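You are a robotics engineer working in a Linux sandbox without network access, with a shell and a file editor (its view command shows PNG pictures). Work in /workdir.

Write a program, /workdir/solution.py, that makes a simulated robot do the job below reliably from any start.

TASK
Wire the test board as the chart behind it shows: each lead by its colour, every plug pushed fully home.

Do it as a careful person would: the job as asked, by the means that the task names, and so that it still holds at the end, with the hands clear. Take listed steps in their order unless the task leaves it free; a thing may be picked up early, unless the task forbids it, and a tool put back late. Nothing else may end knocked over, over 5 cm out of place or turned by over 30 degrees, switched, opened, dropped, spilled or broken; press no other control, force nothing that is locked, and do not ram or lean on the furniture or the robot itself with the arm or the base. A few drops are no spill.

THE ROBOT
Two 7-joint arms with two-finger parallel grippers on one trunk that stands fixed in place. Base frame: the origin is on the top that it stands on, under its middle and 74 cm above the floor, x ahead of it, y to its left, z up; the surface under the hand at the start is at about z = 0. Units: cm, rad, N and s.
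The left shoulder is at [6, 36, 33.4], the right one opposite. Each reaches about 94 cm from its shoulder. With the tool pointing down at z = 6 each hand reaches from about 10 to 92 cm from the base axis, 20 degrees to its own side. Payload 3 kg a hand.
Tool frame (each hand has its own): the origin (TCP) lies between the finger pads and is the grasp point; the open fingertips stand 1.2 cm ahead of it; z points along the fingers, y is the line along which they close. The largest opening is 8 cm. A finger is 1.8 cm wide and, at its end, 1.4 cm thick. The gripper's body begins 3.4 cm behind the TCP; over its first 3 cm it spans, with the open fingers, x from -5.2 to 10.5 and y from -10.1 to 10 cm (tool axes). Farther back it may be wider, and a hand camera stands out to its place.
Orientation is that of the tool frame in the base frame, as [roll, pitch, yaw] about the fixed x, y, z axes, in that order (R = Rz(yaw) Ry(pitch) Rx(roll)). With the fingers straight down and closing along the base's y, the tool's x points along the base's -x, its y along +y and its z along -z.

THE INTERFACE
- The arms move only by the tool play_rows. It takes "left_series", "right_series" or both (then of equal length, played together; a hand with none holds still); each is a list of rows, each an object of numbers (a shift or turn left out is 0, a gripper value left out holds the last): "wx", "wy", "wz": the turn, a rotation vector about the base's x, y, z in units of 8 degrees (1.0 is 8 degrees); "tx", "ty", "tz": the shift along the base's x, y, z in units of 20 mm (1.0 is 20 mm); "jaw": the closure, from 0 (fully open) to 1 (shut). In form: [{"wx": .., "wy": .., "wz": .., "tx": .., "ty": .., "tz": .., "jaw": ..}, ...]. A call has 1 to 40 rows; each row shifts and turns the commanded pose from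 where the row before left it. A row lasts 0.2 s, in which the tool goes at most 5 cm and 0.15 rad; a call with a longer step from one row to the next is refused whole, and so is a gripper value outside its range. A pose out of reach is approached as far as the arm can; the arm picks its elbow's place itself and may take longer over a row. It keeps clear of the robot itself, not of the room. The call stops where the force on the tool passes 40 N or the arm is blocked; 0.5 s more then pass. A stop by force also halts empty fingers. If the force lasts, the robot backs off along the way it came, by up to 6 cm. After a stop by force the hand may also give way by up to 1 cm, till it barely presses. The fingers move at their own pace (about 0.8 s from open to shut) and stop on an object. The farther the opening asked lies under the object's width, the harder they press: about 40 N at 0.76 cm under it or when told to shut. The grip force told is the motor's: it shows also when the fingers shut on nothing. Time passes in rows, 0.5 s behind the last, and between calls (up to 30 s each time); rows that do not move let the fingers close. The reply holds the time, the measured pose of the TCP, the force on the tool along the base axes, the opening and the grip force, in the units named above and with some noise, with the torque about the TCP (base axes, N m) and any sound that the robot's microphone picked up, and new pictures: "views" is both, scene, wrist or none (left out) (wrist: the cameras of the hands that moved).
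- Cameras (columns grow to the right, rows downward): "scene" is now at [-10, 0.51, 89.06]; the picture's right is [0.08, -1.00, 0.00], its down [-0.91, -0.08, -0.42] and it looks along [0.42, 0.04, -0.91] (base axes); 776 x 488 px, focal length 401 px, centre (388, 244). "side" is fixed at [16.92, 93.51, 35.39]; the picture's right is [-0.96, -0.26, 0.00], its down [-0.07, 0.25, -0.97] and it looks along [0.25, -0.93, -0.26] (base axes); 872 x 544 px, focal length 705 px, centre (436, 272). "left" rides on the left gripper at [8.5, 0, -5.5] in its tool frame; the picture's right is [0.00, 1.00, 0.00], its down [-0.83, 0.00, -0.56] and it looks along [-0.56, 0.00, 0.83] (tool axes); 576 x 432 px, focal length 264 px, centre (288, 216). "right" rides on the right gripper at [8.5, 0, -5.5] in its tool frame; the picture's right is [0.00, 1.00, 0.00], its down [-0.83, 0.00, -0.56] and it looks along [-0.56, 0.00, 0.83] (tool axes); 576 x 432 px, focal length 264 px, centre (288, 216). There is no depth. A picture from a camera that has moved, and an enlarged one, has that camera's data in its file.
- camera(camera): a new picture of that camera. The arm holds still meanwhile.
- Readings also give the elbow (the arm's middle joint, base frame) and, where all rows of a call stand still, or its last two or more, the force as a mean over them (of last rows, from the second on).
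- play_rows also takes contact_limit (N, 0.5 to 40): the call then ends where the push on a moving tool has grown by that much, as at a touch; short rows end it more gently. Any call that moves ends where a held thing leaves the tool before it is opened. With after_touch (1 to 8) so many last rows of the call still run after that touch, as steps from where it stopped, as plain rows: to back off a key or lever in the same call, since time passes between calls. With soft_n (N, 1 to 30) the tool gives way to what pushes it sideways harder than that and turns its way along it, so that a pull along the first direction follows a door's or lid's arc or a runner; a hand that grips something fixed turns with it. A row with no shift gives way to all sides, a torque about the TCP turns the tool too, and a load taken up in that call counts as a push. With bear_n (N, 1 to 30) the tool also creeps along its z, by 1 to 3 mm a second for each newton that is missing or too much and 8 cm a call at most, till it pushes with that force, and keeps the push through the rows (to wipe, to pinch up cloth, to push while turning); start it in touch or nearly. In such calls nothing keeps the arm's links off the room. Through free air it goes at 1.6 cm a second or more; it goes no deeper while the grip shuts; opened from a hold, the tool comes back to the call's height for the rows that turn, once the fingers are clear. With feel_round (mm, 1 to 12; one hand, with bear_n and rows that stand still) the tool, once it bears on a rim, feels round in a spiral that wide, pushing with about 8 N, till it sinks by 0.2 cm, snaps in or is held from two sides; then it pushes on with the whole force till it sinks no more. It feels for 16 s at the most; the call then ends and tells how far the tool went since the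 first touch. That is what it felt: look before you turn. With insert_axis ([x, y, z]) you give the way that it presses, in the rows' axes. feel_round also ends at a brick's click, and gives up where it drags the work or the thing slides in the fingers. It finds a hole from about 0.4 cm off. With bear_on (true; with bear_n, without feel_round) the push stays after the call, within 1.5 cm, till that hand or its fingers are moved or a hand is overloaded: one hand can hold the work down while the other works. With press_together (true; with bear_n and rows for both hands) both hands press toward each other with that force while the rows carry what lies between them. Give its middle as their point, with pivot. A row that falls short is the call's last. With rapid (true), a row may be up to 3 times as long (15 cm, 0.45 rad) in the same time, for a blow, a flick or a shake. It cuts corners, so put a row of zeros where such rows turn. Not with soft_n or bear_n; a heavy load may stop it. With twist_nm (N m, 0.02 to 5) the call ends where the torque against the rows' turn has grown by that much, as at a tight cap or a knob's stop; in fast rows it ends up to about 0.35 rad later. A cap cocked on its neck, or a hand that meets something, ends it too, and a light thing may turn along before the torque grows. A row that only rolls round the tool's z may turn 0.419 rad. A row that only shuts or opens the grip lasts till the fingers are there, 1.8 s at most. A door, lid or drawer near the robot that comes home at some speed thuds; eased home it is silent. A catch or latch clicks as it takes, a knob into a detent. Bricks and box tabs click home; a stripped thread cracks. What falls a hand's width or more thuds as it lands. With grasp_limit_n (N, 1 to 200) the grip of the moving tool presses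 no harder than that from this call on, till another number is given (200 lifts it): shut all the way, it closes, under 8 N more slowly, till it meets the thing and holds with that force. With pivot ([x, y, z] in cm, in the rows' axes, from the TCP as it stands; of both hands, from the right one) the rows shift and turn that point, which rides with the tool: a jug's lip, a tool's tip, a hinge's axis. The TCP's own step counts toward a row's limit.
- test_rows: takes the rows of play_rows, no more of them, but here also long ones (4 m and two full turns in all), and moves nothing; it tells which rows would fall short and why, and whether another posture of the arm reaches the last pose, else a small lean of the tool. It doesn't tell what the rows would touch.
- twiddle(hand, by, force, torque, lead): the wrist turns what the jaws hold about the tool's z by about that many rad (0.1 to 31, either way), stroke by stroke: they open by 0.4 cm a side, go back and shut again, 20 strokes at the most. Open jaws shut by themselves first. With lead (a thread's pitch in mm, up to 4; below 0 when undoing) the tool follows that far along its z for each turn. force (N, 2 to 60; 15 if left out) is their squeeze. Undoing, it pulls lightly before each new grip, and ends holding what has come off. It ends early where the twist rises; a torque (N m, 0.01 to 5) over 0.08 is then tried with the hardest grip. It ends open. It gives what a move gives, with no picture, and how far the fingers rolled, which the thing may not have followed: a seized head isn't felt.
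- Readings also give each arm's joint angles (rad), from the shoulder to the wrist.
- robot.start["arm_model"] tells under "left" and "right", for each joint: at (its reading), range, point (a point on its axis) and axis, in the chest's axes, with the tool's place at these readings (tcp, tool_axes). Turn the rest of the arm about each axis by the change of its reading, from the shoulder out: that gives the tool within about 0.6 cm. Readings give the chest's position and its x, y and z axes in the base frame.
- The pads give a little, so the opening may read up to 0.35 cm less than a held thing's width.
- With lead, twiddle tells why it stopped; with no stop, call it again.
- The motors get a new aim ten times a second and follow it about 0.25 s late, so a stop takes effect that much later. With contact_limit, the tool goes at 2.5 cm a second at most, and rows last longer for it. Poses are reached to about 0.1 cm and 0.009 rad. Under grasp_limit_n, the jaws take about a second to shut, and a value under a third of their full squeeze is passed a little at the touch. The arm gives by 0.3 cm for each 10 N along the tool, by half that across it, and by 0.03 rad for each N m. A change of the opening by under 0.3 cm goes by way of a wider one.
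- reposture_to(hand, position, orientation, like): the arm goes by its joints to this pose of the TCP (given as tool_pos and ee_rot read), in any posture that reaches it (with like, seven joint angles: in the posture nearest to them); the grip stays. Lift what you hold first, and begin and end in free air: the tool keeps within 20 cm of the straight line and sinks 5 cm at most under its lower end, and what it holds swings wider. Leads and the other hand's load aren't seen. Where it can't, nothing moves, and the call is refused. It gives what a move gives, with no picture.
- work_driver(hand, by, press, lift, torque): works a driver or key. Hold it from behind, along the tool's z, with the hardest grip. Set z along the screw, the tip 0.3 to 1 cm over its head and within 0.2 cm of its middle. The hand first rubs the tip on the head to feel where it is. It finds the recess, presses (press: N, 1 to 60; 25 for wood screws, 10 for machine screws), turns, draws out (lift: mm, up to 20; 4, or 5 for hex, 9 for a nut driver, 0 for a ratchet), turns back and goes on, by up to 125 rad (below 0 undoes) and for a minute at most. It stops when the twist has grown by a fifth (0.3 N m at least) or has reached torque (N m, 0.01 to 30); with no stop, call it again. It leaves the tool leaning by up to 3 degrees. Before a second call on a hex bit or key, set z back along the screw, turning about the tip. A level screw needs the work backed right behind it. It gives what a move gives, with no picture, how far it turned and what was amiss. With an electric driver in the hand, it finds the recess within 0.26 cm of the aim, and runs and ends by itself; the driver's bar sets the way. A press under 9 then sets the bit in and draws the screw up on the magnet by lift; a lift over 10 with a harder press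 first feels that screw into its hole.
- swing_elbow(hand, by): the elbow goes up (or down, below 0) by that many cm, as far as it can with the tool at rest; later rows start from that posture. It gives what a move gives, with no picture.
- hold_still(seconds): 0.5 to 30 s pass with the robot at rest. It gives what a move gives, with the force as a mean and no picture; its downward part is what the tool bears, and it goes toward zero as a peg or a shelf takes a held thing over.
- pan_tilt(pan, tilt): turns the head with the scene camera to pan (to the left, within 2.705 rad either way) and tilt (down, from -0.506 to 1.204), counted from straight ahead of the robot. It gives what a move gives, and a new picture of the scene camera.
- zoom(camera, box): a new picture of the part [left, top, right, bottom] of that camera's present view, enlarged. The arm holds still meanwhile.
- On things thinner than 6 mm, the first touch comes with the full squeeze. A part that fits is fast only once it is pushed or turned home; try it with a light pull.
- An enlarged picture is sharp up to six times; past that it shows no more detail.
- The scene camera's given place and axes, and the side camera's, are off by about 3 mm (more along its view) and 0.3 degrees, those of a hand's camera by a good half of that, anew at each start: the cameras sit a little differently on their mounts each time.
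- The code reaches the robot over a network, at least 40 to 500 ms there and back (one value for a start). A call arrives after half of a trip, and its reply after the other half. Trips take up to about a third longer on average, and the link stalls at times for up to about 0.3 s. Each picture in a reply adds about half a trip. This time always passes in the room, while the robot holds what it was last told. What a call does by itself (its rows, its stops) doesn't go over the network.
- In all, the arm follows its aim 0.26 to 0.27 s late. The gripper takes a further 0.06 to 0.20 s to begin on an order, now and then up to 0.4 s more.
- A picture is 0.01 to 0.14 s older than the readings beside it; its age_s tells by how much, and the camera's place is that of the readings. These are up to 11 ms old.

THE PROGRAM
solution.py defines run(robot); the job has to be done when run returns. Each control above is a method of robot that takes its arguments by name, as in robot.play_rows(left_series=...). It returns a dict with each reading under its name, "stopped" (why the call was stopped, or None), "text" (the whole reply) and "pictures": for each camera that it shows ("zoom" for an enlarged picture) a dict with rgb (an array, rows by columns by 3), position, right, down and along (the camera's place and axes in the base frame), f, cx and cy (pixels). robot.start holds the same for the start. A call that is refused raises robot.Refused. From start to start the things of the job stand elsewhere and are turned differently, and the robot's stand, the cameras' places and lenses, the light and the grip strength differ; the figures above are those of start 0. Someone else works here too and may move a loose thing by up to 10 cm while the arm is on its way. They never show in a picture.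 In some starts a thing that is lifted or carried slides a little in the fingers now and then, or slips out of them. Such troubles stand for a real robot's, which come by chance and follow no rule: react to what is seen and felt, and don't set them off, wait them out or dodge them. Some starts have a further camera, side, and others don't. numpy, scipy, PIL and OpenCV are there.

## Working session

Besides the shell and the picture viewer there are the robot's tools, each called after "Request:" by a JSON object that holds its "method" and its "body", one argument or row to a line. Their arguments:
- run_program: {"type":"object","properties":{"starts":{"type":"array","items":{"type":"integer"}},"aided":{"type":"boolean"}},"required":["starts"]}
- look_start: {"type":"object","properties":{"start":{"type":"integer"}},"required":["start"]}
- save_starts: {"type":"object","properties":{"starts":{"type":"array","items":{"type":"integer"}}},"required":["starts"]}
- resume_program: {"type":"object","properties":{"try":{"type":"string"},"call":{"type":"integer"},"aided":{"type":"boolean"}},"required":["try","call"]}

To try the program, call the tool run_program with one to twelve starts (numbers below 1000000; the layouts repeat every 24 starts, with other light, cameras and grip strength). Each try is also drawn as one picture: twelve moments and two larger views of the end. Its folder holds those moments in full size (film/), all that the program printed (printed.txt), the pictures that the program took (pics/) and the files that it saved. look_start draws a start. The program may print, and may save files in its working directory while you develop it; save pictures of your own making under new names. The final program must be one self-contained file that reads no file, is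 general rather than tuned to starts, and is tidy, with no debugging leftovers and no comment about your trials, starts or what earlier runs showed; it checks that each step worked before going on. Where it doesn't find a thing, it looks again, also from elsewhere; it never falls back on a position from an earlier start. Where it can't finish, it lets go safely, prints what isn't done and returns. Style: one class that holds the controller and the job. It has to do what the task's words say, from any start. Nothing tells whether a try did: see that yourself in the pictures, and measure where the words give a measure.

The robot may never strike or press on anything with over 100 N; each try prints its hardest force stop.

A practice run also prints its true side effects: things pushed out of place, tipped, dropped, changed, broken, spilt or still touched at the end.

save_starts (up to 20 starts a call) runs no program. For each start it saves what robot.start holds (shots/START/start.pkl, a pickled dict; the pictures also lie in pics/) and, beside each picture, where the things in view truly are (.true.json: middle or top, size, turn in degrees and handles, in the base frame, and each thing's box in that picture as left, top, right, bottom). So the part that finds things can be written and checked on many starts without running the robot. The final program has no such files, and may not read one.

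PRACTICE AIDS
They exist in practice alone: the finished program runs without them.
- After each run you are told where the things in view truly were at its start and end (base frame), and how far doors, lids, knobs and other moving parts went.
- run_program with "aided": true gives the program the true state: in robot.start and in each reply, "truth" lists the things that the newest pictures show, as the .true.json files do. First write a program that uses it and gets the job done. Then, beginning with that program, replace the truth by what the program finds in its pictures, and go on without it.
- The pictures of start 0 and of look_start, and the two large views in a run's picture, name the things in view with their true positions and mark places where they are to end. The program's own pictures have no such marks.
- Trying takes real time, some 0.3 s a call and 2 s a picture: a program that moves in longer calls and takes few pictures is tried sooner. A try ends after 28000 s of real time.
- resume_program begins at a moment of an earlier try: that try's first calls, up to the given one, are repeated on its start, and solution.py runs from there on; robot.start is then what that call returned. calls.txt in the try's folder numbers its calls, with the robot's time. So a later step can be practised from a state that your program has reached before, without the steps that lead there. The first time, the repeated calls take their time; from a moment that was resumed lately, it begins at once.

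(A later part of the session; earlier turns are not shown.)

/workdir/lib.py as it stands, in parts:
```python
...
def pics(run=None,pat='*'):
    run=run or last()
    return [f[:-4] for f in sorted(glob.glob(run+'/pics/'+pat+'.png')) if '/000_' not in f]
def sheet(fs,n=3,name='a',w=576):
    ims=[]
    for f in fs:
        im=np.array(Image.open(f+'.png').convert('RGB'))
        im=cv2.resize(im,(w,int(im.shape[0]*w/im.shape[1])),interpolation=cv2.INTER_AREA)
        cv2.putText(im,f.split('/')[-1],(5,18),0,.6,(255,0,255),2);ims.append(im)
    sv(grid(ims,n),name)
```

Request:
{"method": "run_program", "body": {
  "starts": [1,2,3,4,5,6,7,8,9,10,11,12],
  "aided": true
}}

```text
start 1: the program ran to its end; ended at 12 s after 13 calls; force stops 0; side effects: none; picture: runs/008_start1/film.png
truly, at the start (base frame, cm): green lead middle [17.2, 10.6, 0.4]; green plug middle [27.1, 16.8, 0.8], turned -84.0 degrees; green plug middle [28.5, 6.6, 0.8], turned -84.0 degrees; yellow lead middle [23.4, -9.1, 0.3]; yellow plug middle [33.6, -3.0, 0.8], turned -85.0 degrees; yellow plug middle [34.5, -13.4, 0.8], turned -85.0 degrees; blue lead middle [29.9, 36.8, 0.3]; blue plug middle [40.8, 41.5, 0.8], turned -93.0 degrees; blue plug middle [40.3, 31.1, 0.8], turned -93.0 degrees; white lead middle [25.1, 13.5, 0.3]; white plug middle [35.1, 19.9, 0.8], turned -83.0 degrees; white plug middle [36.3, 9.6, 0.8], turned -83.0 degrees; red lead middle [33.2, -31.6, 0.3]; red plug middle [41.7, -23.6, 0.8], turned -73.0 degrees; red plug middle [44.7, -33.5, 0.8], turned -73.0 degrees; wiring chart middle [63.0, 11.4, 13.3], turned -91.0 degrees
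truly, at the end (base frame, cm): green lead middle [17.2, 10.6, 0.4]; green plug middle [27.1, 16.8, 0.8], turned -84.0 degrees; green plug middle [28.5, 6.6, 0.8], turned -84.0 degrees; yellow lead middle [23.4, -9.1, 0.3]; yellow plug middle [33.6, -3.0, 0.8], turned -85.0 degrees; yellow plug middle [34.5, -13.4, 0.8], turned -85.0 degrees; blue lead middle [29.9, 36.8, 0.3]; blue plug middle [40.8, 41.5, 0.8], turned -93.0 degrees; blue plug middle [40.3, 31.1, 0.8], turned -93.0 degrees; white lead middle [25.1, 13.5, 0.3]; white plug middle [35.1, 19.9, 0.8], turned -83.0 degrees; white plug middle [36.3, 9.6, 0.8], turned -83.0 degrees; red lead middle [33.2, -31.6, 0.3]; red plug middle [41.7, -23.6, 0.8], turned -73.0 degrees; red plug middle [44.7, -33.5, 0.8], turned -73.0 degrees; wiring chart middle [63.0, 11.4, 13.3], turned -91.0 degrees
7.7 left aim [40. 15. 22.] at [40.02, 15.05, 22.0] [3.138, 0.0, -3.14] F [0.5, 0.6, 0.2] w 8.01 0.0 None q [0.155, -0.29, 0.415, 2.683, 0.169, 0.735, 0.429]
10.6 left aim [35.1 19.9  8.8] at [35.16, 19.81, 8.9] [-3.14, 0.211, -3.019] F [0.2, -0.7, 0.3] w 8.01 0.1 None q [-0.826, -0.63, 1.805, 2.855, 1.515, 0.417, -0.309]
11.9 left aim [38.  14.4  8. ] at [38.06, 14.32, 7.92] [3.138, 0.21, -3.142] F [-0.6, 0.1, -0.9] w 8.01 0.1 None q [-0.963, -0.7, 1.932, 2.695, 1.473, 0.463, -0.339]
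13.473785400390625

start 2: the program ran to its end; ended at 10 s after 13 calls; force stops 0; side effects: none; picture: runs/008_start2/film.png
truly, at the start (base frame, cm): green lead middle [20.6, 1.3, 0.3]; green plug middle [27.7, 10.8, 0.8], turned -63.0 degrees; green plug middle [32.5, 1.6, 0.8], turned -63.0 degrees; yellow lead middle [20.8, -13.3, 0.3]; yellow plug middle [31.4, -7.9, 0.8], turned -89.0 degrees; yellow plug middle [31.6, -18.3, 0.8], turned -89.0 degrees; blue lead middle [26.1, 17.1, 0.3]; blue plug middle [34.3, 25.2, 0.8], turned -67.0 degrees; blue plug middle [38.4, 15.6, 0.8], turned -67.0 degrees; white lead middle [30.4, 4.3, 0.4]; white plug middle [40.7, 10.3, 0.8], turned -87.0 degrees; white plug middle [41.2, -0.1, 0.8], turned -87.0 degrees; red lead middle [28.0, -29.1, 0.3]; red plug middle [39.5, -31.2, 0.8], turned -127.0 degrees; red plug middle [33.3, -39.5, 0.8], turned -127.0 degrees; wiring chart middle [63.7, 5.6, 13.3], turned -91.0 degrees
truly, at the end (base frame, cm): green lead middle [20.6, 1.3, 0.3]; green plug middle [27.7, 10.8, 0.8], turned -63.0 degrees; green plug middle [32.5, 1.6, 0.8], turned -63.0 degrees; yellow lead middle [20.8, -13.3, 0.3]; yellow plug middle [31.4, -7.9, 0.8], turned -89.0 degrees; yellow plug middle [31.6, -18.3, 0.8], turned -89.0 degrees; blue lead middle [26.1, 17.1, 0.3]; blue plug middle [34.3, 25.2, 0.8], turned -67.0 degrees; blue plug middle [38.4, 15.6, 0.8], turned -67.0 degrees; white lead middle [30.4, 4.3, 0.4]; white plug middle [40.7, 10.3, 0.8], turned -87.0 degrees; white plug middle [41.2, -0.1, 0.8], turned -87.0 degrees; red lead middle [28.0, -29.1, 0.3]; red plug middle [39.5, -31.2, 0.8], turned -127.0 degrees; red plug middle [33.3, -39.5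, 0.8], turned -127.0 degrees; wiring chart middle [63.7, 5.6, 13.3], turned -91.0 degrees
7.0 left aim [40. 15. 22.] at [39.88, 15.0, 22.04] [3.138, 0.0, -3.14] F [0.6, -0.2, 0.7] w 7.98 0.0 None q [0.243, -0.284, 0.326, 2.686, 0.131, 0.731, 0.461]
8.5 left aim [40.7 10.3  8.8] at [40.86, 10.2, 8.78] [3.142, 0.208, -3.093] F [1.1, 0.1, 0.1] w 7.98 0.1 None q [0.384, 0.194, 0.159, 2.642, -0.833, 0.195, 1.396]
9.7 left aim [38.   8.6  8. ] at [37.98, 8.82, 7.91] [-3.14, 0.209, -3.141] F [-0.3, -0.3, 0.4] w 7.98 0.0 None q [0.457, 0.202, 0.134, 2.663, -0.949, 0.175, 1.517]
12.025470733642578

start 3: the program ran to its end; ended at 11 s after 13 calls; force stops 0; side effects: none; picture: runs/008_start3/film.png
truly, at the start (base frame, cm): green lead middle [25.8, 17.0, 0.4]; green plug middle [37.4, 22.2, 0.8], turned -86.0 degrees; green plug middle [35.6, 11.1, 0.9], turned -94.0 degrees; yellow lead middle [27.5, -8.8, 0.3]; yellow plug middle [39.4, -9.4, 0.8], turned -119.0 degrees; yellow plug middle [34.3, -18.5, 0.8], turned -119.0 degrees; blue lead middle [26.3, 32.4, 0.3]; blue plug middle [33.8, 41.6, 0.8], turned -65.0 degrees; blue plug middle [38.2, 32.2, 0.8], turned -65.0 degrees; white lead middle [29.3, 6.6, 0.3]; white plug middle [41.2, 5.8, 0.8], turned -120.0 degrees; white plug middle [36.0, -3.2, 0.8], turned -120.0 degrees; red lead middle [31.9, -32.3, 0.3]; red plug middle [41.8, -26.1, 0.8], turned -84.0 degrees; red plug middle [42.9, -36.5, 0.8], turned -84.0 degrees; wiring chart middle [63.0, 2.1, 13.3], turned -90.0 degrees
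truly, at the end (base frame, cm): green lead middle [25.8, 17.0, 0.4]; green plug middle [37.4, 22.2, 0.8], turned -86.0 degrees; green plug middle [35.6, 11.1, 0.9], turned -94.0 degrees; yellow lead middle [27.5, -8.8, 0.3]; yellow plug middle [39.4, -9.4, 0.8], turned -119.0 degrees; yellow plug middle [34.3, -18.5, 0.8], turned -119.0 degrees; blue lead middle [26.3, 32.4, 0.3]; blue plug middle [33.8, 41.6, 0.8], turned -65.0 degrees; blue plug middle [38.2, 32.2, 0.8], turned -65.0 degrees; white lead middle [29.3, 6.6, 0.3]; white plug middle [41.2, 5.8, 0.8], turned -120.0 degrees; white plug middle [36.0, -3.2, 0.8], turned -120.0 degrees; red lead middle [31.9, -32.3, 0.3]; red plug middle [41.8, -26.1, 0.8], turned -84.0 degrees; red plug middle [42.9, -36.5, 0.8], turned -84.0 degrees; wiring chart middle [63.0, 2.1, 13.3], turned -90.0 degrees
6.8 right aim [ 40. -15.  22.] at [40.01, -15.05, 22.0] [-3.138, 0.0, 3.14] F [0.1, 0.1, 0.1] w 8.01 0.0 None q [0.328, -0.274, 0.234, 2.686, 0.091, 0.728, 0.487]
8.5 right aim [36.  -3.2  8.8] at [35.82, -3.3, 8.73] [3.141, 0.211, 2.62] F [0.1, 0.3, 0.0] w 8.01 0.0 None q [0.407, 0.23, 0.394, 2.555, -0.768, 0.428, 2.023]
10.4 right aim [38.   5.1  8. ] at [38.13, 5.25, 8.13] [3.141, 0.208, -3.138] F [-0.4, 0.2, 1.1] w 8.01 0.0 None q [0.426, 0.415, 0.442, 2.327, -0.867, 0.431, 1.614]
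12.205824375152588

start 4: the program ran to its end; ended at 14 s after 13 calls; force stops 0; side effects: none; picture: runs/008_start4/film.png
truly, at the start (base frame, cm): green lead middle [22.3, 12.6, 0.3]; green plug middle [31.0, 20.7, 0.8], turned -73.0 degrees; green plug middle [34.0, 10.7, 0.8], turned -73.0 degrees; yellow lead middle [30.7, -14.3, 0.3]; yellow plug middle [42.0, -10.6, 0.8], turned -98.0 degrees; yellow plug middle [40.6, -20.9, 0.8], turned -98.0 degrees; blue lead middle [26.5, 32.1, 0.3]; blue plug middle [35.9, 39.4, 0.8], turned -78.0 degrees; blue plug middle [38.1, 29.2, 0.8], turned -78.0 degrees; white lead middle [29.0, 4.5, 0.3]; white plug middle [41.0, 9.6, 0.8], turned -110.0 degrees; white plug middle [37.6, -0.2, 0.8], turned -110.0 degrees; red lead middle [22.8, -30.3, 0.3]; red plug middle [31.7, -22.7, 0.8], turned -76.0 degrees; red plug middle [34.2, -32.8, 0.8], turned -76.0 degrees; wiring chart middle [63.0, 2.9, 13.3], turned -91.0 degrees
truly, at the end (base frame, cm): green lead middle [22.3, 12.6, 0.3]; green plug middle [31.0, 20.7, 0.8], turned -73.0 degrees; green plug middle [34.0, 10.7, 0.8], turned -73.0 degrees; yellow lead middle [30.7, -14.3, 0.3]; yellow plug middle [42.0, -10.6, 0.8], turned -98.0 degrees; yellow plug middle [40.6, -20.9, 0.8], turned -98.0 degrees; blue lead middle [26.5, 32.1, 0.3]; blue plug middle [35.9, 39.4, 0.8], turned -78.0 degrees; blue plug middle [38.1, 29.2, 0.8], turned -78.0 degrees; white lead middle [29.0, 4.5, 0.3]; white plug middle [41.0, 9.6, 0.8], turned -110.0 degrees; white plug middle [37.6, -0.2, 0.8], turned -110.0 degrees; red lead middle [22.8, -30.3, 0.3]; red plug middle [31.7, -22.7, 0.8], turned -76.0 degrees; red plug middle [34.2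, -32.8, 0.8], turned -76.0 degrees; wiring chart middle [63.0, 2.9, 13.3], turned -91.0 degrees
9.5 right aim [ 40. -15.  22.] at [39.86, -15.04, 21.98] [-3.14, 0.0, -3.142] F [0.0, 0.0, 0.4] w 8.01 0.1 None q [0.29, -0.281, 0.276, 2.69, 0.112, 0.728, 0.471]
11.3 right aim [37.6 -0.2  8.8] at [37.64, -0.22, 8.88] [3.138, 0.208, 2.787] F [0.4, 0.2, 0.2] w 8.01 0.0 None q [0.44, 0.291, 0.375, 2.463, -0.771, 0.429, 1.861]
13.8 right aim [38.   5.9  8. ] at [38.02, 5.94, 7.95] [-3.136, 0.213, -3.135] F [-0.5, 0.5, -0.5] w 8.01 0.1 None q [0.476, 0.422, 0.407, 2.309, -0.853, 0.435, 1.614]
14.158368110656738

start 5: the program ran to its end; ended at 12 s after 13 calls; force stops 0; side effects: none; picture: runs/008_start5/film.png
truly, at the start (base frame, cm): green lead middle [19.9, 16.8, 0.3]; green plug middle [31.4, 19.7, 0.8], turned -102.0 degrees; green plug middle [29.2, 9.5, 0.8], turned -102.0 degrees; yellow lead middle [23.4, -11.1, 0.3]; yellow plug middle [35.0, -13.7, 0.8], turned -129.0 degrees; yellow plug middle [28.5, -21.9, 0.8], turned -129.0 degrees; blue lead middle [30.1, 39.7, 0.3]; blue plug middle [41.4, 43.1, 0.8], turned -99.0 degrees; blue plug middle [39.8, 32.8, 0.8], turned -99.0 degrees; white lead middle [23.4, 4.6, 0.3]; white plug middle [35.5, 3.8, 0.8], turned -122.0 degrees; white plug middle [30.0, -5.0, 0.8], turned -122.0 degrees; red lead middle [30.9, -30.1, 0.3]; red plug middle [42.1, -26.6, 0.8], turned -99.0 degrees; red plug middle [40.5, -36.8, 0.8], turned -99.0 degrees; wiring chart middle [61.9, -1.4, 13.3], turned -88.0 degrees
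truly, at the end (base frame, cm): green lead middle [19.9, 16.8, 0.3]; green plug middle [31.4, 19.7, 0.8], turned -102.0 degrees; green plug middle [29.2, 9.5, 0.8], turned -102.0 degrees; yellow lead middle [23.4, -11.1, 0.3]; yellow plug middle [35.0, -13.7, 0.8], turned -129.0 degrees; yellow plug middle [28.5, -21.9, 0.8], turned -129.0 degrees; blue lead middle [30.1, 39.7, 0.3]; blue plug middle [41.4, 43.1, 0.8], turned -99.0 degrees; blue plug middle [39.8, 32.8, 0.8], turned -99.0 degrees; white lead middle [23.4, 4.6, 0.3]; white plug middle [35.5, 3.8, 0.8], turned -122.0 degrees; white plug middle [30.0, -5.0, 0.8], turned -122.0 degrees; red lead middle [30.9, -30.1, 0.3]; red plug middle [42.1, -26.6, 0.8], turned -99.0 degrees; red plug middle [40.5, -36.8, 0.8], turned -99.0 degrees; wiring chart middle [61.9, -1.4, 13.3], turned -88.0 degrees
6.8 right aim [ 40. -15.  22.] at [39.98, -14.87, 22.08] [-3.138, 0.0, -3.141] F [1.0, -0.9, -0.2] w 7.96 0.0 None q [0.265, -0.279, 0.304, 2.683, 0.119, 0.733, 0.469]
9.5 right aim [30.  -5.   8.8] at [30.12, -5.17, 8.67] [3.136, 0.206, 2.583] F [-0.7, 0.2, -0.3] w 7.96 0.1 None q [0.85, 0.115, 0.033, 2.717, -0.656, 0.344, 2.065]
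11.4 right aim [38.   1.6  8. ] at [37.93, 1.59, 8.12] [-3.135, 0.213, -3.14] F [0.0, -1.3, 0.7] w 7.96 0.0 None q [0.733, 0.316, 0.094, 2.45, -0.689, 0.298, 1.473]
14.276861429214478

start 6: the program ran to its end; ended at 10 s after 13 calls; force stops 0; side effects: none; picture: runs/008_start6/film.png
truly, at the start (base frame, cm): green lead middle [18.8, 12.1, 0.4]; green plug middle [30.2, 11.3, 0.8], turned -120.0 degrees; green plug middle [25.9, 2.3, 0.8], turned -121.0 degrees; yellow lead middle [25.6, 0.5, 0.4]; yellow plug middle [37.4, 0.6, 0.8], turned -112.0 degrees; yellow plug middle [33.0, -8.8, 0.8], turned -115.0 degrees; blue lead middle [29.1, 25.4, 0.3]; blue plug middle [40.3, 29.5, 0.8], turned -96.0 degrees; blue plug middle [39.2, 19.1, 0.8], turned -96.0 degrees; white lead middle [24.5, 2.0, 0.3]; white plug middle [34.5, 9.5, 0.8], turned -78.0 degrees; white plug middle [35.7, -3.4, 0.8], turned -93.0 degrees; red lead middle [29.0, -20.0, 0.3]; red plug middle [40.5, -22.3, 0.8], turned -128.0 degrees; red plug middle [34.1, -30.5, 0.8], turned -128.0 degrees; wiring chart middle [62.2, -2.9, 13.3], turned -93.0 degrees
truly, at the end (base frame, cm): green lead middle [18.8, 12.1, 0.4]; green plug middle [30.2, 11.3, 0.8], turned -120.0 degrees; green plug middle [25.9, 2.3, 0.8], turned -121.0 degrees; yellow lead middle [25.6, 0.5, 0.4]; yellow plug middle [37.4, 0.6, 0.8], turned -112.0 degrees; yellow plug middle [33.0, -8.8, 0.8], turned -115.0 degrees; blue lead middle [29.1, 25.4, 0.3]; blue plug middle [40.3, 29.5, 0.8], turned -96.0 degrees; blue plug middle [39.2, 19.1, 0.8], turned -96.0 degrees; white lead middle [24.5, 2.0, 0.3]; white plug middle [34.5, 9.5, 0.8], turned -78.0 degrees; white plug middle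 [35.7, -3.4, 0.8], turned -93.0 degrees; red lead middle [29.0, -20.0, 0.3]; red plug middle [40.5, -22.3, 0.8], turned -128.0 degrees; red plug middle [34.1, -30.5, 0.8], turned -128.0 degrees; wiring chart middle [62.2, -2.9, 13.3], turned -93.0 degrees
6.6 left aim [40. 15. 22.] at [39.86, 14.85, 22.14] [3.138, 0.0, 3.141] F [0.1, -0.8, 0.1] w 7.98 0.0 None q [0.251, -0.284, 0.319, 2.684, 0.127, 0.735, 0.464]
8.2 left aim [34.5  9.5  8.8] at [34.52, 9.76, 8.62] [-3.138, 0.215, -2.93] F [0.0, -0.8, 0.2] w 7.98 0.0 None q [0.236, 0.126, 0.403, 2.742, -0.997, 0.246, 1.81]
9.6 left aim [38.   0.1  8. ] at [38.07, 0.05, 8.05] [-3.14, 0.201, -3.14] F [-0.5, -0.3, 0.8] w 7.98 0.1 None q [0.3, 0.34, 0.469, 2.459, -0.927, 0.36, 1.607]
11.385231733322144

start 7: the program ran to its end; ended at 11 s after 13 calls; force stops 0; side effects: none; picture: runs/008_start7/film.png
truly, at the start (base frame, cm): green lead middle [30.0, 4.2, 0.3]; green plug middle [40.3, 10.0, 0.8], turned -87.0 degrees; green plug middle [40.9, -0.4, 0.8], turned -87.0 degrees; yellow lead middle [19.6, -19.1, 0.3]; yellow plug middle [28.0, -10.6, 0.8], turned -71.0 degrees; yellow plug middle [31.4, -20.5, 0.8], turned -71.0 degrees; blue lead middle [33.5, 35.8, 0.3]; blue plug middle [45.2, 34.2, 0.8], turned -124.0 degrees; blue plug middle [39.5, 25.5, 0.8], turned -124.0 degrees; white lead middle [29.9, -17.3, 0.4]; white plug middle [41.3, -13.2, 0.8], turned -99.0 degrees; white plug middle [39.6, -23.5, 0.8], turned -99.0 degrees; red lead middle [31.1, -44.4, 0.3]; red plug middle [41.2, -38.5, 0.8], turned -86.0 degrees; red plug middle [41.9, -48.9, 0.8], turned -86.0 degrees; wiring chart middle [62.4, -5.1, 13.3], turned -87.0 degrees
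truly, at the end (base frame, cm): green lead middle [30.0, 4.2, 0.3]; green plug middle [40.3, 10.0, 0.8], turned -87.0 degrees; green plug middle [40.9, -0.4, 0.8], turned -87.0 degrees; yellow lead middle [19.6, -19.1, 0.3]; yellow plug middle [28.0, -10.6, 0.8], turned -71.0 degrees; yellow plug middle [31.4, -20.5, 0.8], turned -71.0 degrees; blue lead middle [33.5, 35.8, 0.3]; blue plug middle [45.2, 34.2, 0.8], turned -124.0 degrees; blue plug middle [39.5, 25.5, 0.8], turned -124.0 degrees; white lead middle [29.9, -17.3, 0.4]; white plug middle [41.3, -13.2, 0.8], turned -99.0 degrees; white plug middle [39.6, -23.5, 0.8], turned -99.0 degrees; red lead middle [31.1, -44.4, 0.3]; red plug middle [41.2, -38.5, 0.8], turned -86.0 degrees; red plug middle [41.9, -48.9, 0.8], turned -86.0 degrees; wiring chart middle [62.4, -5.1, 13.3], turned -87.0 degrees
6.9 right aim [ 40. -15.  22.] at [39.95, -15.28, 21.71] [-3.138, 0.0, -3.142] F [0.0, -0.3, 0.7] w 8.01 0.1 None q [0.18, -0.284, 0.386, 2.691, 0.157, 0.723, 0.433]
8.9 right aim [ 39.6 -23.5   8.8] at [39.35, -23.47, 8.88] [3.141, 0.208, 2.986] F [0.4, 0.0, -0.4] w 8.01 0.1 None q [-0.321, 0.077, 0.485, 2.834, -1.19, 0.108, 1.494]
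11.1 right aim [38.  -2.1  8. ] at [37.99, -1.83, 8.28] [3.142, 0.21, 3.14] F [-0.7, 0.3, 0.5] w 8.01 0.1 None q [0.023, 0.367, 0.705, 2.487, -1.091, 0.414, 1.7]
11.477414608001709

start 8: the program ran to its end; ended at 12 s after 13 calls; force stops 0; side effects: none; picture: runs/008_start8/film.png
truly, at the start (base frame, cm): green lead middle [23.8, 16.1, 0.4]; green plug middle [33.9, 22.4, 0.8], turned -83.0 degrees; green plug middle [35.0, 12.1, 0.8], turned -84.0 degrees; yellow lead middle [27.7, -22.0, 0.4]; yellow plug middle [33.7, -11.8, 0.8], turned -56.0 degrees; yellow plug middle [39.6, -20.5, 0.8], turned -57.0 degrees; blue lead middle [28.8, 20.3, 0.3]; blue plug middle [36.3, 29.6, 0.8], turned -65.0 degrees; blue plug middle [40.7, 20.2, 0.8], turned -65.0 degrees; white lead middle [30.4, -8.1, 0.3]; white plug middle [40.9, -2.7, 0.8], turned -89.0 degrees; white plug middle [41.2, -13.1, 0.8], turned -87.0 degrees; red lead middle [26.6, -31.6, 0.4]; red plug middle [38.2, -29.1, 0.8], turned -105.0 degrees; red plug middle [35.5, -39.2, 0.8], turned -105.0 degrees; wiring chart middle [63.6, 3.2, 13.3], turned -89.0 degrees
truly, at the end (base frame, cm): green lead middle [23.8, 16.1, 0.4]; green plug middle [33.9, 22.4, 0.8], turned -83.0 degrees; green plug middle [35.0, 12.1, 0.8], turned -84.0 degrees; yellow lead middle [27.7, -22.0, 0.4]; yellow plug middle [33.7, -11.8, 0.8], turned -56.0 degrees; yellow plug middle [39.6, -20.5, 0.8], turned -57.0 degrees; blue lead middle [28.8, 20.3, 0.3]; blue plug middle [36.3, 29.6, 0.8], turned -65.0 degrees; blue plug middle [40.7, 20.2, 0.8], turned -65.0 degrees; white lead middle [30.4, -8.1, 0.3]; white plug middle [40.9, -2.7, 0.8], turned -89.0 degrees; white plug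 middle [41.2, -13.1, 0.8], turned -87.0 degrees; red lead middle [26.6, -31.6, 0.4]; red plug middle [38.2, -29.1, 0.8], turned -105.0 degrees; red plug middle [35.5, -39.2, 0.8], turned -105.0 degrees; wiring chart middle [63.6, 3.2, 13.3], turned -89.0 degrees
7.7 right aim [ 40. -15.  22.] at [39.51, -14.74, 21.49] [-3.138, 0.0, 3.14] F [0.8, -0.5, 0.6] w 8.01 0.1 None q [0.316, -0.272, 0.262, 2.698, 0.103, 0.712, 0.492]
9.4 right aim [40.9 -2.7  8.8] at [41.53, -2.74, 8.98] [-3.14, 0.204, -3.128] F [0.5, -0.3, 0.2] w 8.01 0.1 None q [0.461, 0.288, 0.234, 2.482, -0.733, 0.29, 1.361]
11.2 right aim [38.   6.2  8. ] at [38.19, 6.16, 8.3] [-3.14, 0.213, -3.136] F [0.5, 0.6, -0.2] w 8.01 0.1 None q [0.628, 0.393, 0.26, 2.32, -0.735, 0.394, 1.536]
12.395334482192993

start 9: the program ran to its end; ended at 12 s after 13 calls; force stops 0; side effects: none; picture: runs/008_start9/film.png
truly, at the start (base frame, cm): green lead middle [29.7, 32.1, 0.5]; green plug middle [40.9, 30.3, 0.8], turned -130.0 degrees; green plug middle [35.6, 21.2, 0.8], turned -124.0 degrees; yellow lead middle [16.7, -1.7, 0.3]; yellow plug middle [27.8, 2.7, 0.8], turned -94.0 degrees; yellow plug middle [27.0, -7.6, 0.8], turned -94.0 degrees; blue lead middle [30.6, 37.4, 0.3]; blue plug middle [35.6, 48.2, 0.8], turned -51.0 degrees; blue plug middle [42.1, 40.1, 0.8], turned -51.0 degrees; white lead middle [30.5, 10.5, 0.3]; white plug middle [41.7, 14.6, 0.8], turned -96.0 degrees; white plug middle [40.6, 4.2, 0.8], turned -96.0 degrees; red lead middle [31.1, -26.3, 0.3]; red plug middle [38.4, -17.2, 0.8], turned -65.0 degrees; red plug middle [42.8, -26.6, 0.8], turned -65.0 degrees; wiring chart middle [61.9, 8.6, 13.3], turned -89.0 degrees
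truly, at the end (base frame, cm): green lead middle [29.7, 32.1, 0.5]; green plug middle [40.9, 30.3, 0.8], turned -130.0 degrees; green plug middle [35.6, 21.2, 0.8], turned -124.0 degrees; yellow lead middle [16.7, -1.7, 0.3]; yellow plug middle [27.8, 2.7, 0.8], turned -94.0 degrees; yellow plug middle [27.0, -7.6, 0.8], turned -94.0 degrees; blue lead middle [30.6, 37.4, 0.3]; blue plug middle [35.6, 48.2, 0.8], turned -51.0 degrees; blue plug middle [42.1, 40.1, 0.8], turned -51.0 degrees; white lead middle [30.5, 10.5, 0.3]; white plug middle [41.7, 14.6, 0.8], turned -96.0 degrees; white plug middle [40.6, 4.2, 0.8], turned -96.0 degrees; red lead middle [31.1, -26.3, 0.3]; red plug middle [38.4, -17.2, 0.8], turned -65.0 degrees; red plug middle [42.8, -26.6, 0.8], turned -65.0 degrees; wiring chart middle [61.9, 8.6, 13.3], turned -89.0 degrees
8.0 left aim [40. 15. 22.] at [39.88, 14.78, 21.98] [3.14, 0.0, -3.14] F [-0.1, 0.3, 0.2] w 8.01 0.2 None q [0.051, -0.305, 0.531, 2.683, 0.227, 0.738, 0.393]
9.7 left aim [40.6  4.2  8.8] at [40.62, 4.29, 8.82] [3.14, 0.211, 3.034] F [0.6, -0.3, 0.1] w 8.01 0.1 None q [0.19, 0.29, 0.456, 2.52, -0.942, 0.288, 1.41]
11.3 left aim [38.  11.6  8. ] at [38.08, 11.57, 7.97] [-3.136, 0.206, -3.138] F [0.2, 0.7, -1.0] w 8.01 0.0 None q [0.169, 0.188, 0.337, 2.695, -1.091, 0.176, 1.567]
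13.756821632385254

start 10: the program ran to its end; ended at 10 s after 13 calls; force stops 0; side effects: none; picture: runs/008_start10/film.png
truly, at the start (base frame, cm): green lead middle [29.2, 19.2, 0.3]; green plug middle [41.0, 20.5, 0.8], turned -110.0 degrees; green plug middle [37.4, 10.7, 0.8], turned -110.0 degrees; yellow lead middle [30.0, -13.0, 0.3]; yellow plug middle [41.1, -8.7, 0.8], turned -95.0 degrees; yellow plug middle [40.3, -19.1, 0.8], turned -95.0 degrees; blue lead middle [25.5, 36.2, 0.3]; blue plug middle [37.3, 38.0, 0.8], turned -107.0 degrees; blue plug middle [34.2, 28.0, 0.8], turned -107.0 degrees; white lead middle [22.3, 2.0, 0.3]; white plug middle [34.0, 4.1, 0.8], turned -106.0 degrees; white plug middle [31.2, -5.9, 0.8], turned -106.0 degrees; red lead middle [20.8, -21.2, 0.4]; red plug middle [31.4, -16.1, 0.8], turned -90.0 degrees; red plug middle [31.2, -26.6, 0.8], turned -91.0 degrees; wiring chart middle [63.2, 2.7, 13.3], turned -93.0 degrees
truly, at the end (base frame, cm): green lead middle [29.2, 19.2, 0.3]; green plug middle [41.0, 20.5, 0.8], turned -110.0 degrees; green plug middle [37.4, 10.7, 0.8], turned -110.0 degrees; yellow lead middle [30.0, -13.0, 0.3]; yellow plug middle [41.1, -8.7, 0.8], turned -95.0 degrees; yellow plug middle [40.3, -19.1, 0.8], turned -95.0 degrees; blue lead middle [25.5, 36.2, 0.3]; blue plug middle [37.3, 38.0, 0.8], turned -107.0 degrees; blue plug middle [34.2, 28.0, 0.8], turned -107.0 degrees; white lead middle [22.3, 2.0, 0.3]; white plug middle [34.0, 4.1, 0.8], turned -106.0 degrees; white plug middle [31.2, -5.9, 0.8], turned -106.0 degrees; red lead middle [20.8, -21.2, 0.4]; red plug middle [31.4, -16.1, 0.8], turned -90.0 degrees; red plug middle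 [31.2, -26.6, 0.8], turned -91.0 degrees; wiring chart middle [63.2, 2.7, 13.3], turned -93.0 degrees
6.7 right aim [ 40. -15.  22.] at [39.98, -14.81, 21.96] [-3.14, 0.0, 3.141] F [0.9, 0.3, 0.1] w 8.0 0.0 None q [0.216, -0.279, 0.356, 2.683, 0.145, 0.728, 0.452]
8.6 right aim [31.2 -5.9  8.8] at [31.11, -5.76, 9.03] [3.14, 0.208, 2.861] F [-0.5, -0.4, -0.2] w 8.0 0.0 None q [0.12, 0.141, 0.679, 2.716, -0.922, 0.342, 1.95]
10.4 right aim [38.   5.7  8. ] at [37.99, 5.68, 7.71] [-3.138, 0.208, -3.141] F [-0.1, 0.0, 0.2] w 8.0 0.0 None q [0.283, 0.473, 0.593, 2.299, -0.986, 0.497, 1.698]
11.286834955215454

start 11: the program ran to its end; ended at 15 s after 13 calls; force stops 0; side effects: none; picture: runs/008_start11/film.png
truly, at the start (base frame, cm): green lead middle [29.5, 20.3, 0.3]; green plug middle [41.3, 21.5, 0.8], turned -111.0 degrees; green plug middle [37.7, 11.7, 0.8], turned -111.0 degrees; yellow lead middle [16.6, -7.8, 0.3]; yellow plug middle [26.2, -0.7, 0.8], turned -80.0 degrees; yellow plug middle [28.0, -11.0, 0.8], turned -80.0 degrees; blue lead middle [31.8, 40.4, 0.3]; blue plug middle [43.1, 43.9, 0.8], turned -99.0 degrees; blue plug middle [41.5, 33.6, 0.8], turned -99.0 degrees; white lead middle [28.2, -1.8, 0.3]; white plug middle [38.2, 1.2, 0.8], turned -86.0 degrees; white plug middle [38.9, -9.1, 0.8], turned -86.0 degrees; red lead middle [29.4, -21.9, 0.3]; red plug middle [40.1, -17.1, 0.8], turned -92.0 degrees; red plug middle [39.7, -27.5, 0.8], turned -92.0 degrees; wiring chart middle [63.5, 0.0, 13.3], turned -92.0 degrees
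truly, at the end (base frame, cm): green lead middle [29.5, 20.3, 0.3]; green plug middle [41.3, 21.5, 0.8], turned -111.0 degrees; green plug middle [37.7, 11.7, 0.8], turned -111.0 degrees; yellow lead middle [16.6, -7.8, 0.3]; yellow plug middle [26.2, -0.7, 0.8], turned -80.0 degrees; yellow plug middle [28.0, -11.0, 0.8], turned -80.0 degrees; blue lead middle [31.8, 40.4, 0.3]; blue plug middle [43.1, 43.9, 0.8], turned -99.0 degrees; blue plug middle [41.5, 33.6, 0.8], turned -99.0 degrees; white lead middle [28.2, -1.8, 0.3]; white plug middle [38.2, 1.2, 0.8], turned -86.0 degrees; white plug middle [38.9, -9.1, 0.8], turned -86.0 degrees; red lead middle [29.4, -21.9, 0.3]; red plug middle [40.1, -17.1, 0.8], turned -92.0 degrees; red plug middle [39.7, -27.5, 0.8], turned -92.0 degrees; wiring chart middle [63.5, 0.0, 13.3], turned -92.0 degrees
10.1 left aim [40. 15. 22.] at [40.27, 15.07, 21.88] [3.138, 0.0, -3.14] F [0.3, 0.3, -0.1] w 8.0 0.0 None q [0.236, -0.272, 0.326, 2.681, 0.126, 0.726, 0.457]
12.0 left aim [38.2  1.2  8.8] at [37.73, 1.04, 9.13] [-3.14, 0.211, -3.072] F [0.3, -0.1, 0.3] w 8.0 0.0 None q [0.408, 0.269, 0.367, 2.508, -0.833, 0.34, 1.609]
14.5 left aim [38.  3.  8.] at [38.11, 3.06, 7.82] [-3.136, 0.213, 3.14] F [0.5, 0.2, -0.1] w 8.0 0.0 None q [0.394, 0.286, 0.316, 2.536, -0.935, 0.272, 1.587]
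15.103252410888672

start 12: the program ran to its end; ended at 12 s after 13 calls; force stops 0; side effects: none; picture: runs/008_start12/film.png
truly, at the start (base frame, cm): green lead middle [25.0, 9.2, 0.3]; green plug middle [36.5, 12.1, 0.8], turned -102.0 degrees; green plug middle [34.4, 1.9, 0.8], turned -102.0 degrees; yellow lead middle [23.4, -15.4, 0.4]; yellow plug middle [33.4, -8.8, 0.8], turned -82.0 degrees; yellow plug middle [34.7, -19.2, 0.8], turned -83.0 degrees; blue lead middle [35.4, 43.4, 0.3]; blue plug middle [47.1, 41.6, 0.8], turned -125.0 degrees; blue plug middle [41.2, 33.1, 0.8], turned -125.0 degrees; white lead middle [25.3, -6.6, 0.3]; white plug middle [36.3, -2.2, 0.8], turned -94.0 degrees; white plug middle [35.5, -12.6, 0.8], turned -94.0 degrees; red lead middle [23.6, -37.8, 0.3]; red plug middle [32.5, -30.2, 0.8], turned -76.0 degrees; red plug middle [35.1, -40.3, 0.8], turned -76.0 degrees; wiring chart middle [63.1, -3.5, 13.3], turned -88.0 degrees
truly, at the end (base frame, cm): green lead middle [25.0, 9.2, 0.3]; green plug middle [36.5, 12.1, 0.8], turned -102.0 degrees; green plug middle [34.4, 1.9, 0.8], turned -102.0 degrees; yellow lead middle [23.4, -15.4, 0.4]; yellow plug middle [33.4, -8.8, 0.8], turned -82.0 degrees; yellow plug middle [34.7, -19.2, 0.8], turned -83.0 degrees; blue lead middle [35.4, 43.4, 0.3]; blue plug middle [47.1, 41.6, 0.8], turned -125.0 degrees; blue plug middle [41.2, 33.1, 0.8], turned -125.0 degrees; white lead middle [25.3, -6.6, 0.3]; white plug middle [36.3, -2.2, 0.8], turned -94.0 degrees; white plug middle [35.5, -12.6, 0.8], turned -94.0 degrees; red lead middle [23.6, -37.8, 0.3]; red plug middle [32.5, -30.2, 0.8], turned -76.0 degrees; red plug middle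 [35.1, -40.3, 0.8], turned -76.0 degrees; wiring chart middle [63.1, -3.5, 13.3], turned -88.0 degrees
7.5 right aim [ 40. -15.  22.] at [39.92, -14.91, 21.89] [-3.138, 0.0, 3.141] F [-0.1, -0.4, -0.2] w 8.02 0.0 None q [0.323, -0.272, 0.244, 2.686, 0.093, 0.724, 0.489]
9.3 right aim [ 35.5 -12.6   8.8] at [35.45, -12.66, 8.79] [3.138, 0.209, 3.077] F [-0.7, 0.1, 0.3] w 8.02 0.0 None q [0.15, 0.101, 0.377, 2.786, -1.059, 0.173, 1.627]
11.3 right aim [38.  -0.5  8. ] at [38.01, -0.4, 8.01] [-3.136, 0.21, 3.133] F [0.0, 0.2, -0.9] w 8.02 0.1 None q [0.304, 0.335, 0.463, 2.466, -0.946, 0.365, 1.635]
12.038533926010132
```

```bash
cd /workdir; ls runs; ls runs/008*/pics; tail -qn1 runs/0{08,09,1*}*/printed.txt
```

```text
003_start0
004_start0
005_start0
006_start0
007_start0
008_start1
008_start10
008_start11
008_start12
008_start2
008_start3
008_start4
008_start5
008_start6
008_start7
008_start8
008_start9
runs/008_start1/pics:
000_left.json
000_left.png
000_right.json
000_right.png
000_scene.json
000_scene.png
000_side.json
000_side.png
002_scene.json
002_scene.png
003_zoom.json
003_zoom.png
004_zoom.json
004_zoom.png
005_zoom.json
005_zoom.png
006_zoom.json
006_zoom.png
007_zoom.json
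007_zoom.png
011_left.json
011_left.png
012_zoom.json
012_zoom.png
014_left.json
014_left.png

runs/008_start10/pics:
000_left.json
000_left.png
000_right.json
000_right.png
000_scene.json
000_scene.png
000_side.json
000_side.png
002_scene.json
002_scene.png
003_zoom.json
003_zoom.png
004_zoom.json
004_zoom.png
005_zoom.json
005_zoom.png
006_zoom.json
006_zoom.png
007_zoom.json
007_zoom.png
010_right.json
010_right.png
011_zoom.json
011_zoom.png
014_right.json
014_right.png

runs/008_start11/pics:
000_left.json
000_left.png
000_right.json
000_right.png
000_scene.json
000_scene.png
000_side.json
000_side.png
002_scene.json
002_scene.png
003_zoom.json
003_zoom.png
004_zoom.json
004_zoom.png
005_zoom.json
005_zoom.png
006_zoom.json
006_zoom.png
007_zoom.json
007_zoom.png
011_left.json
011_left.png
012_zoom.json
012_zoom.png
014_left.json
014_left.png

runs/008_start12/pics:
000_left.json
000_left.png
000_right.json
000_right.png
000_scene.json
000_scene.png
000_side.json
000_side.png
002_scene.json
002_scene.png
003_zoom.json
003_zoom.png
004_zoom.json
004_zoom.png
005_zoom.json
005_zoom.png
006_zoom.json
006_zoom.png
007_zoom.json
007_zoom.png
011_right.json
011_right.png
012_zoom.json
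012_zoom.png
014_right.json
014_right.png

runs/008_start2/pics:
000_left.json
000_left.png
000_right.json
000_right.png
000_scene.json
000_scene.png
000_side.json
000_side.png
002_scene.json
002_scene.png
003_zoom.json
003_zoom.png
004_zoom.json
004_zoom.png
005_zoom.json
005_zoom.png
006_zoom.json
006_zoom.png
007_zoom.json
007_zoom.png
010_left.json
010_left.png
011_zoom.json
011_zoom.png
014_left.json
014_left.png

runs/008_start3/pics:
000_left.json
000_left.png
000_right.json
000_right.png
000_scene.json
000_scene.png
000_side.json
000_side.png
002_scene.json
002_scene.png
003_zoom.json
003_zoom.png
004_zoom.json
004_zoom.png
005_zoom.json
005_zoom.png
006_zoom.json
006_zoom.png
007_zoom.json
007_zoom.png
010_right.json
010_right.png
011_zoom.json
011_zoom.png
014_right.json
014_right.png

runs/008_start4/pics:
000_left.json
000_left.png
000_right.json
000_right.png
000_scene.json
000_scene.png
000_side.json
000_side.png
002_scene.json
002_scene.png
003_zoom.json
003_zoom.png
004_zoom.json
004_zoom.png
005_zoom.json
005_zoom.png
006_zoom.json
006_zoom.png
007_zoom.json
007_zoom.png
011_right.json
011_right.png
012_zoom.json
012_zoom.png
014_right.json
014_right.png

runs/008_start5/pics:
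000_left.json
000_left.png
000_right.json
000_right.png
000_scene.json
000_scene.png
000_side.json
000_side.png
002_scene.json
002_scene.png
003_zoom.json
003_zoom.png
004_zoom.json
004_zoom.png
005_zoom.json
005_zoom.png
006_zoom.json
006_zoom.png
007_zoom.json
007_zoom.png
011_right.json
011_right.png
012_zoom.json
012_zoom.png
014_right.json
014_right.png

runs/008_start6/pics:
000_left.json
000_left.png
000_right.json
000_right.png
000_scene.json
000_scene.png
000_side.json
000_side.png
002_scene.json
002_scene.png
003_zoom.json
003_zoom.png
004_zoom.json
004_zoom.png
005_zoom.json
005_zoom.png
006_zoom.json
006_zoom.png
007_zoom.json
007_zoom.png
010_left.json
010_left.png
011_zoom.json
011_zoom.png
014_left.json
014_left.png

runs/008_start7/pics:
000_left.json
000_left.png
000_right.json
000_right.png
000_scene.json
000_scene.png
000_side.json
000_side.png
002_scene.json
002_scene.png
003_zoom.json
003_zoom.png
004_zoom.json
004_zoom.png
005_zoom.json
005_zoom.png
006_zoom.json
006_zoom.png
007_zoom.json
007_zoom.png
011_right.json
011_right.png
012_zoom.json
012_zoom.png
014_right.json
014_right.png

runs/008_start8/pics:
000_left.json
000_left.png
000_right.json
000_right.png
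000_scene.json
000_scene.png
000_side.json
000_side.png
002_scene.json
002_scene.png
003_zoom.json
003_zoom.png
004_zoom.json
004_zoom.png
005_zoom.json
005_zoom.png
006_zoom.json
006_zoom.png
007_zoom.json
007_zoom.png
011_right.json
011_right.png
012_zoom.json
012_zoom.png
014_right.json
014_right.png

runs/008_start9/pics:
000_left.json
000_left.png
000_right.json
000_right.png
000_scene.json
000_scene.png
000_side.json
000_side.png
002_scene.json
002_scene.png
003_zoom.json
003_zoom.png
004_zoom.json
004_zoom.png
005_zoom.json
005_zoom.png
006_zoom.json
006_zoom.png
007_zoom.json
007_zoom.png
011_left.json
011_left.png
012_zoom.json
012_zoom.png
014_left.json
014_left.png
13.473785400390625
11.286834955215454
15.103252410888672
12.038533926010132
12.025470733642578
12.205824375152588
14.158368110656738
14.276861429214478
11.385231733322144
11.477414608001709
12.395334482192993
13.756821632385254tail: cannot open 'runs/009*/printed.txt' for reading: No such file or directory
tail: cannot open 'runs/01**/printed.txt' for reading: No such file or directory
```

```bash
cd /workdir; python3 -c "
from lib import *
fs=[]
for s in (1,6,9,10): f=pics('runs/008_start%d'%s); fs+=[f[1],f[2],f[4],f[7]]
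sheet(fs,4,w=460)"
```

```text
(no output)
```

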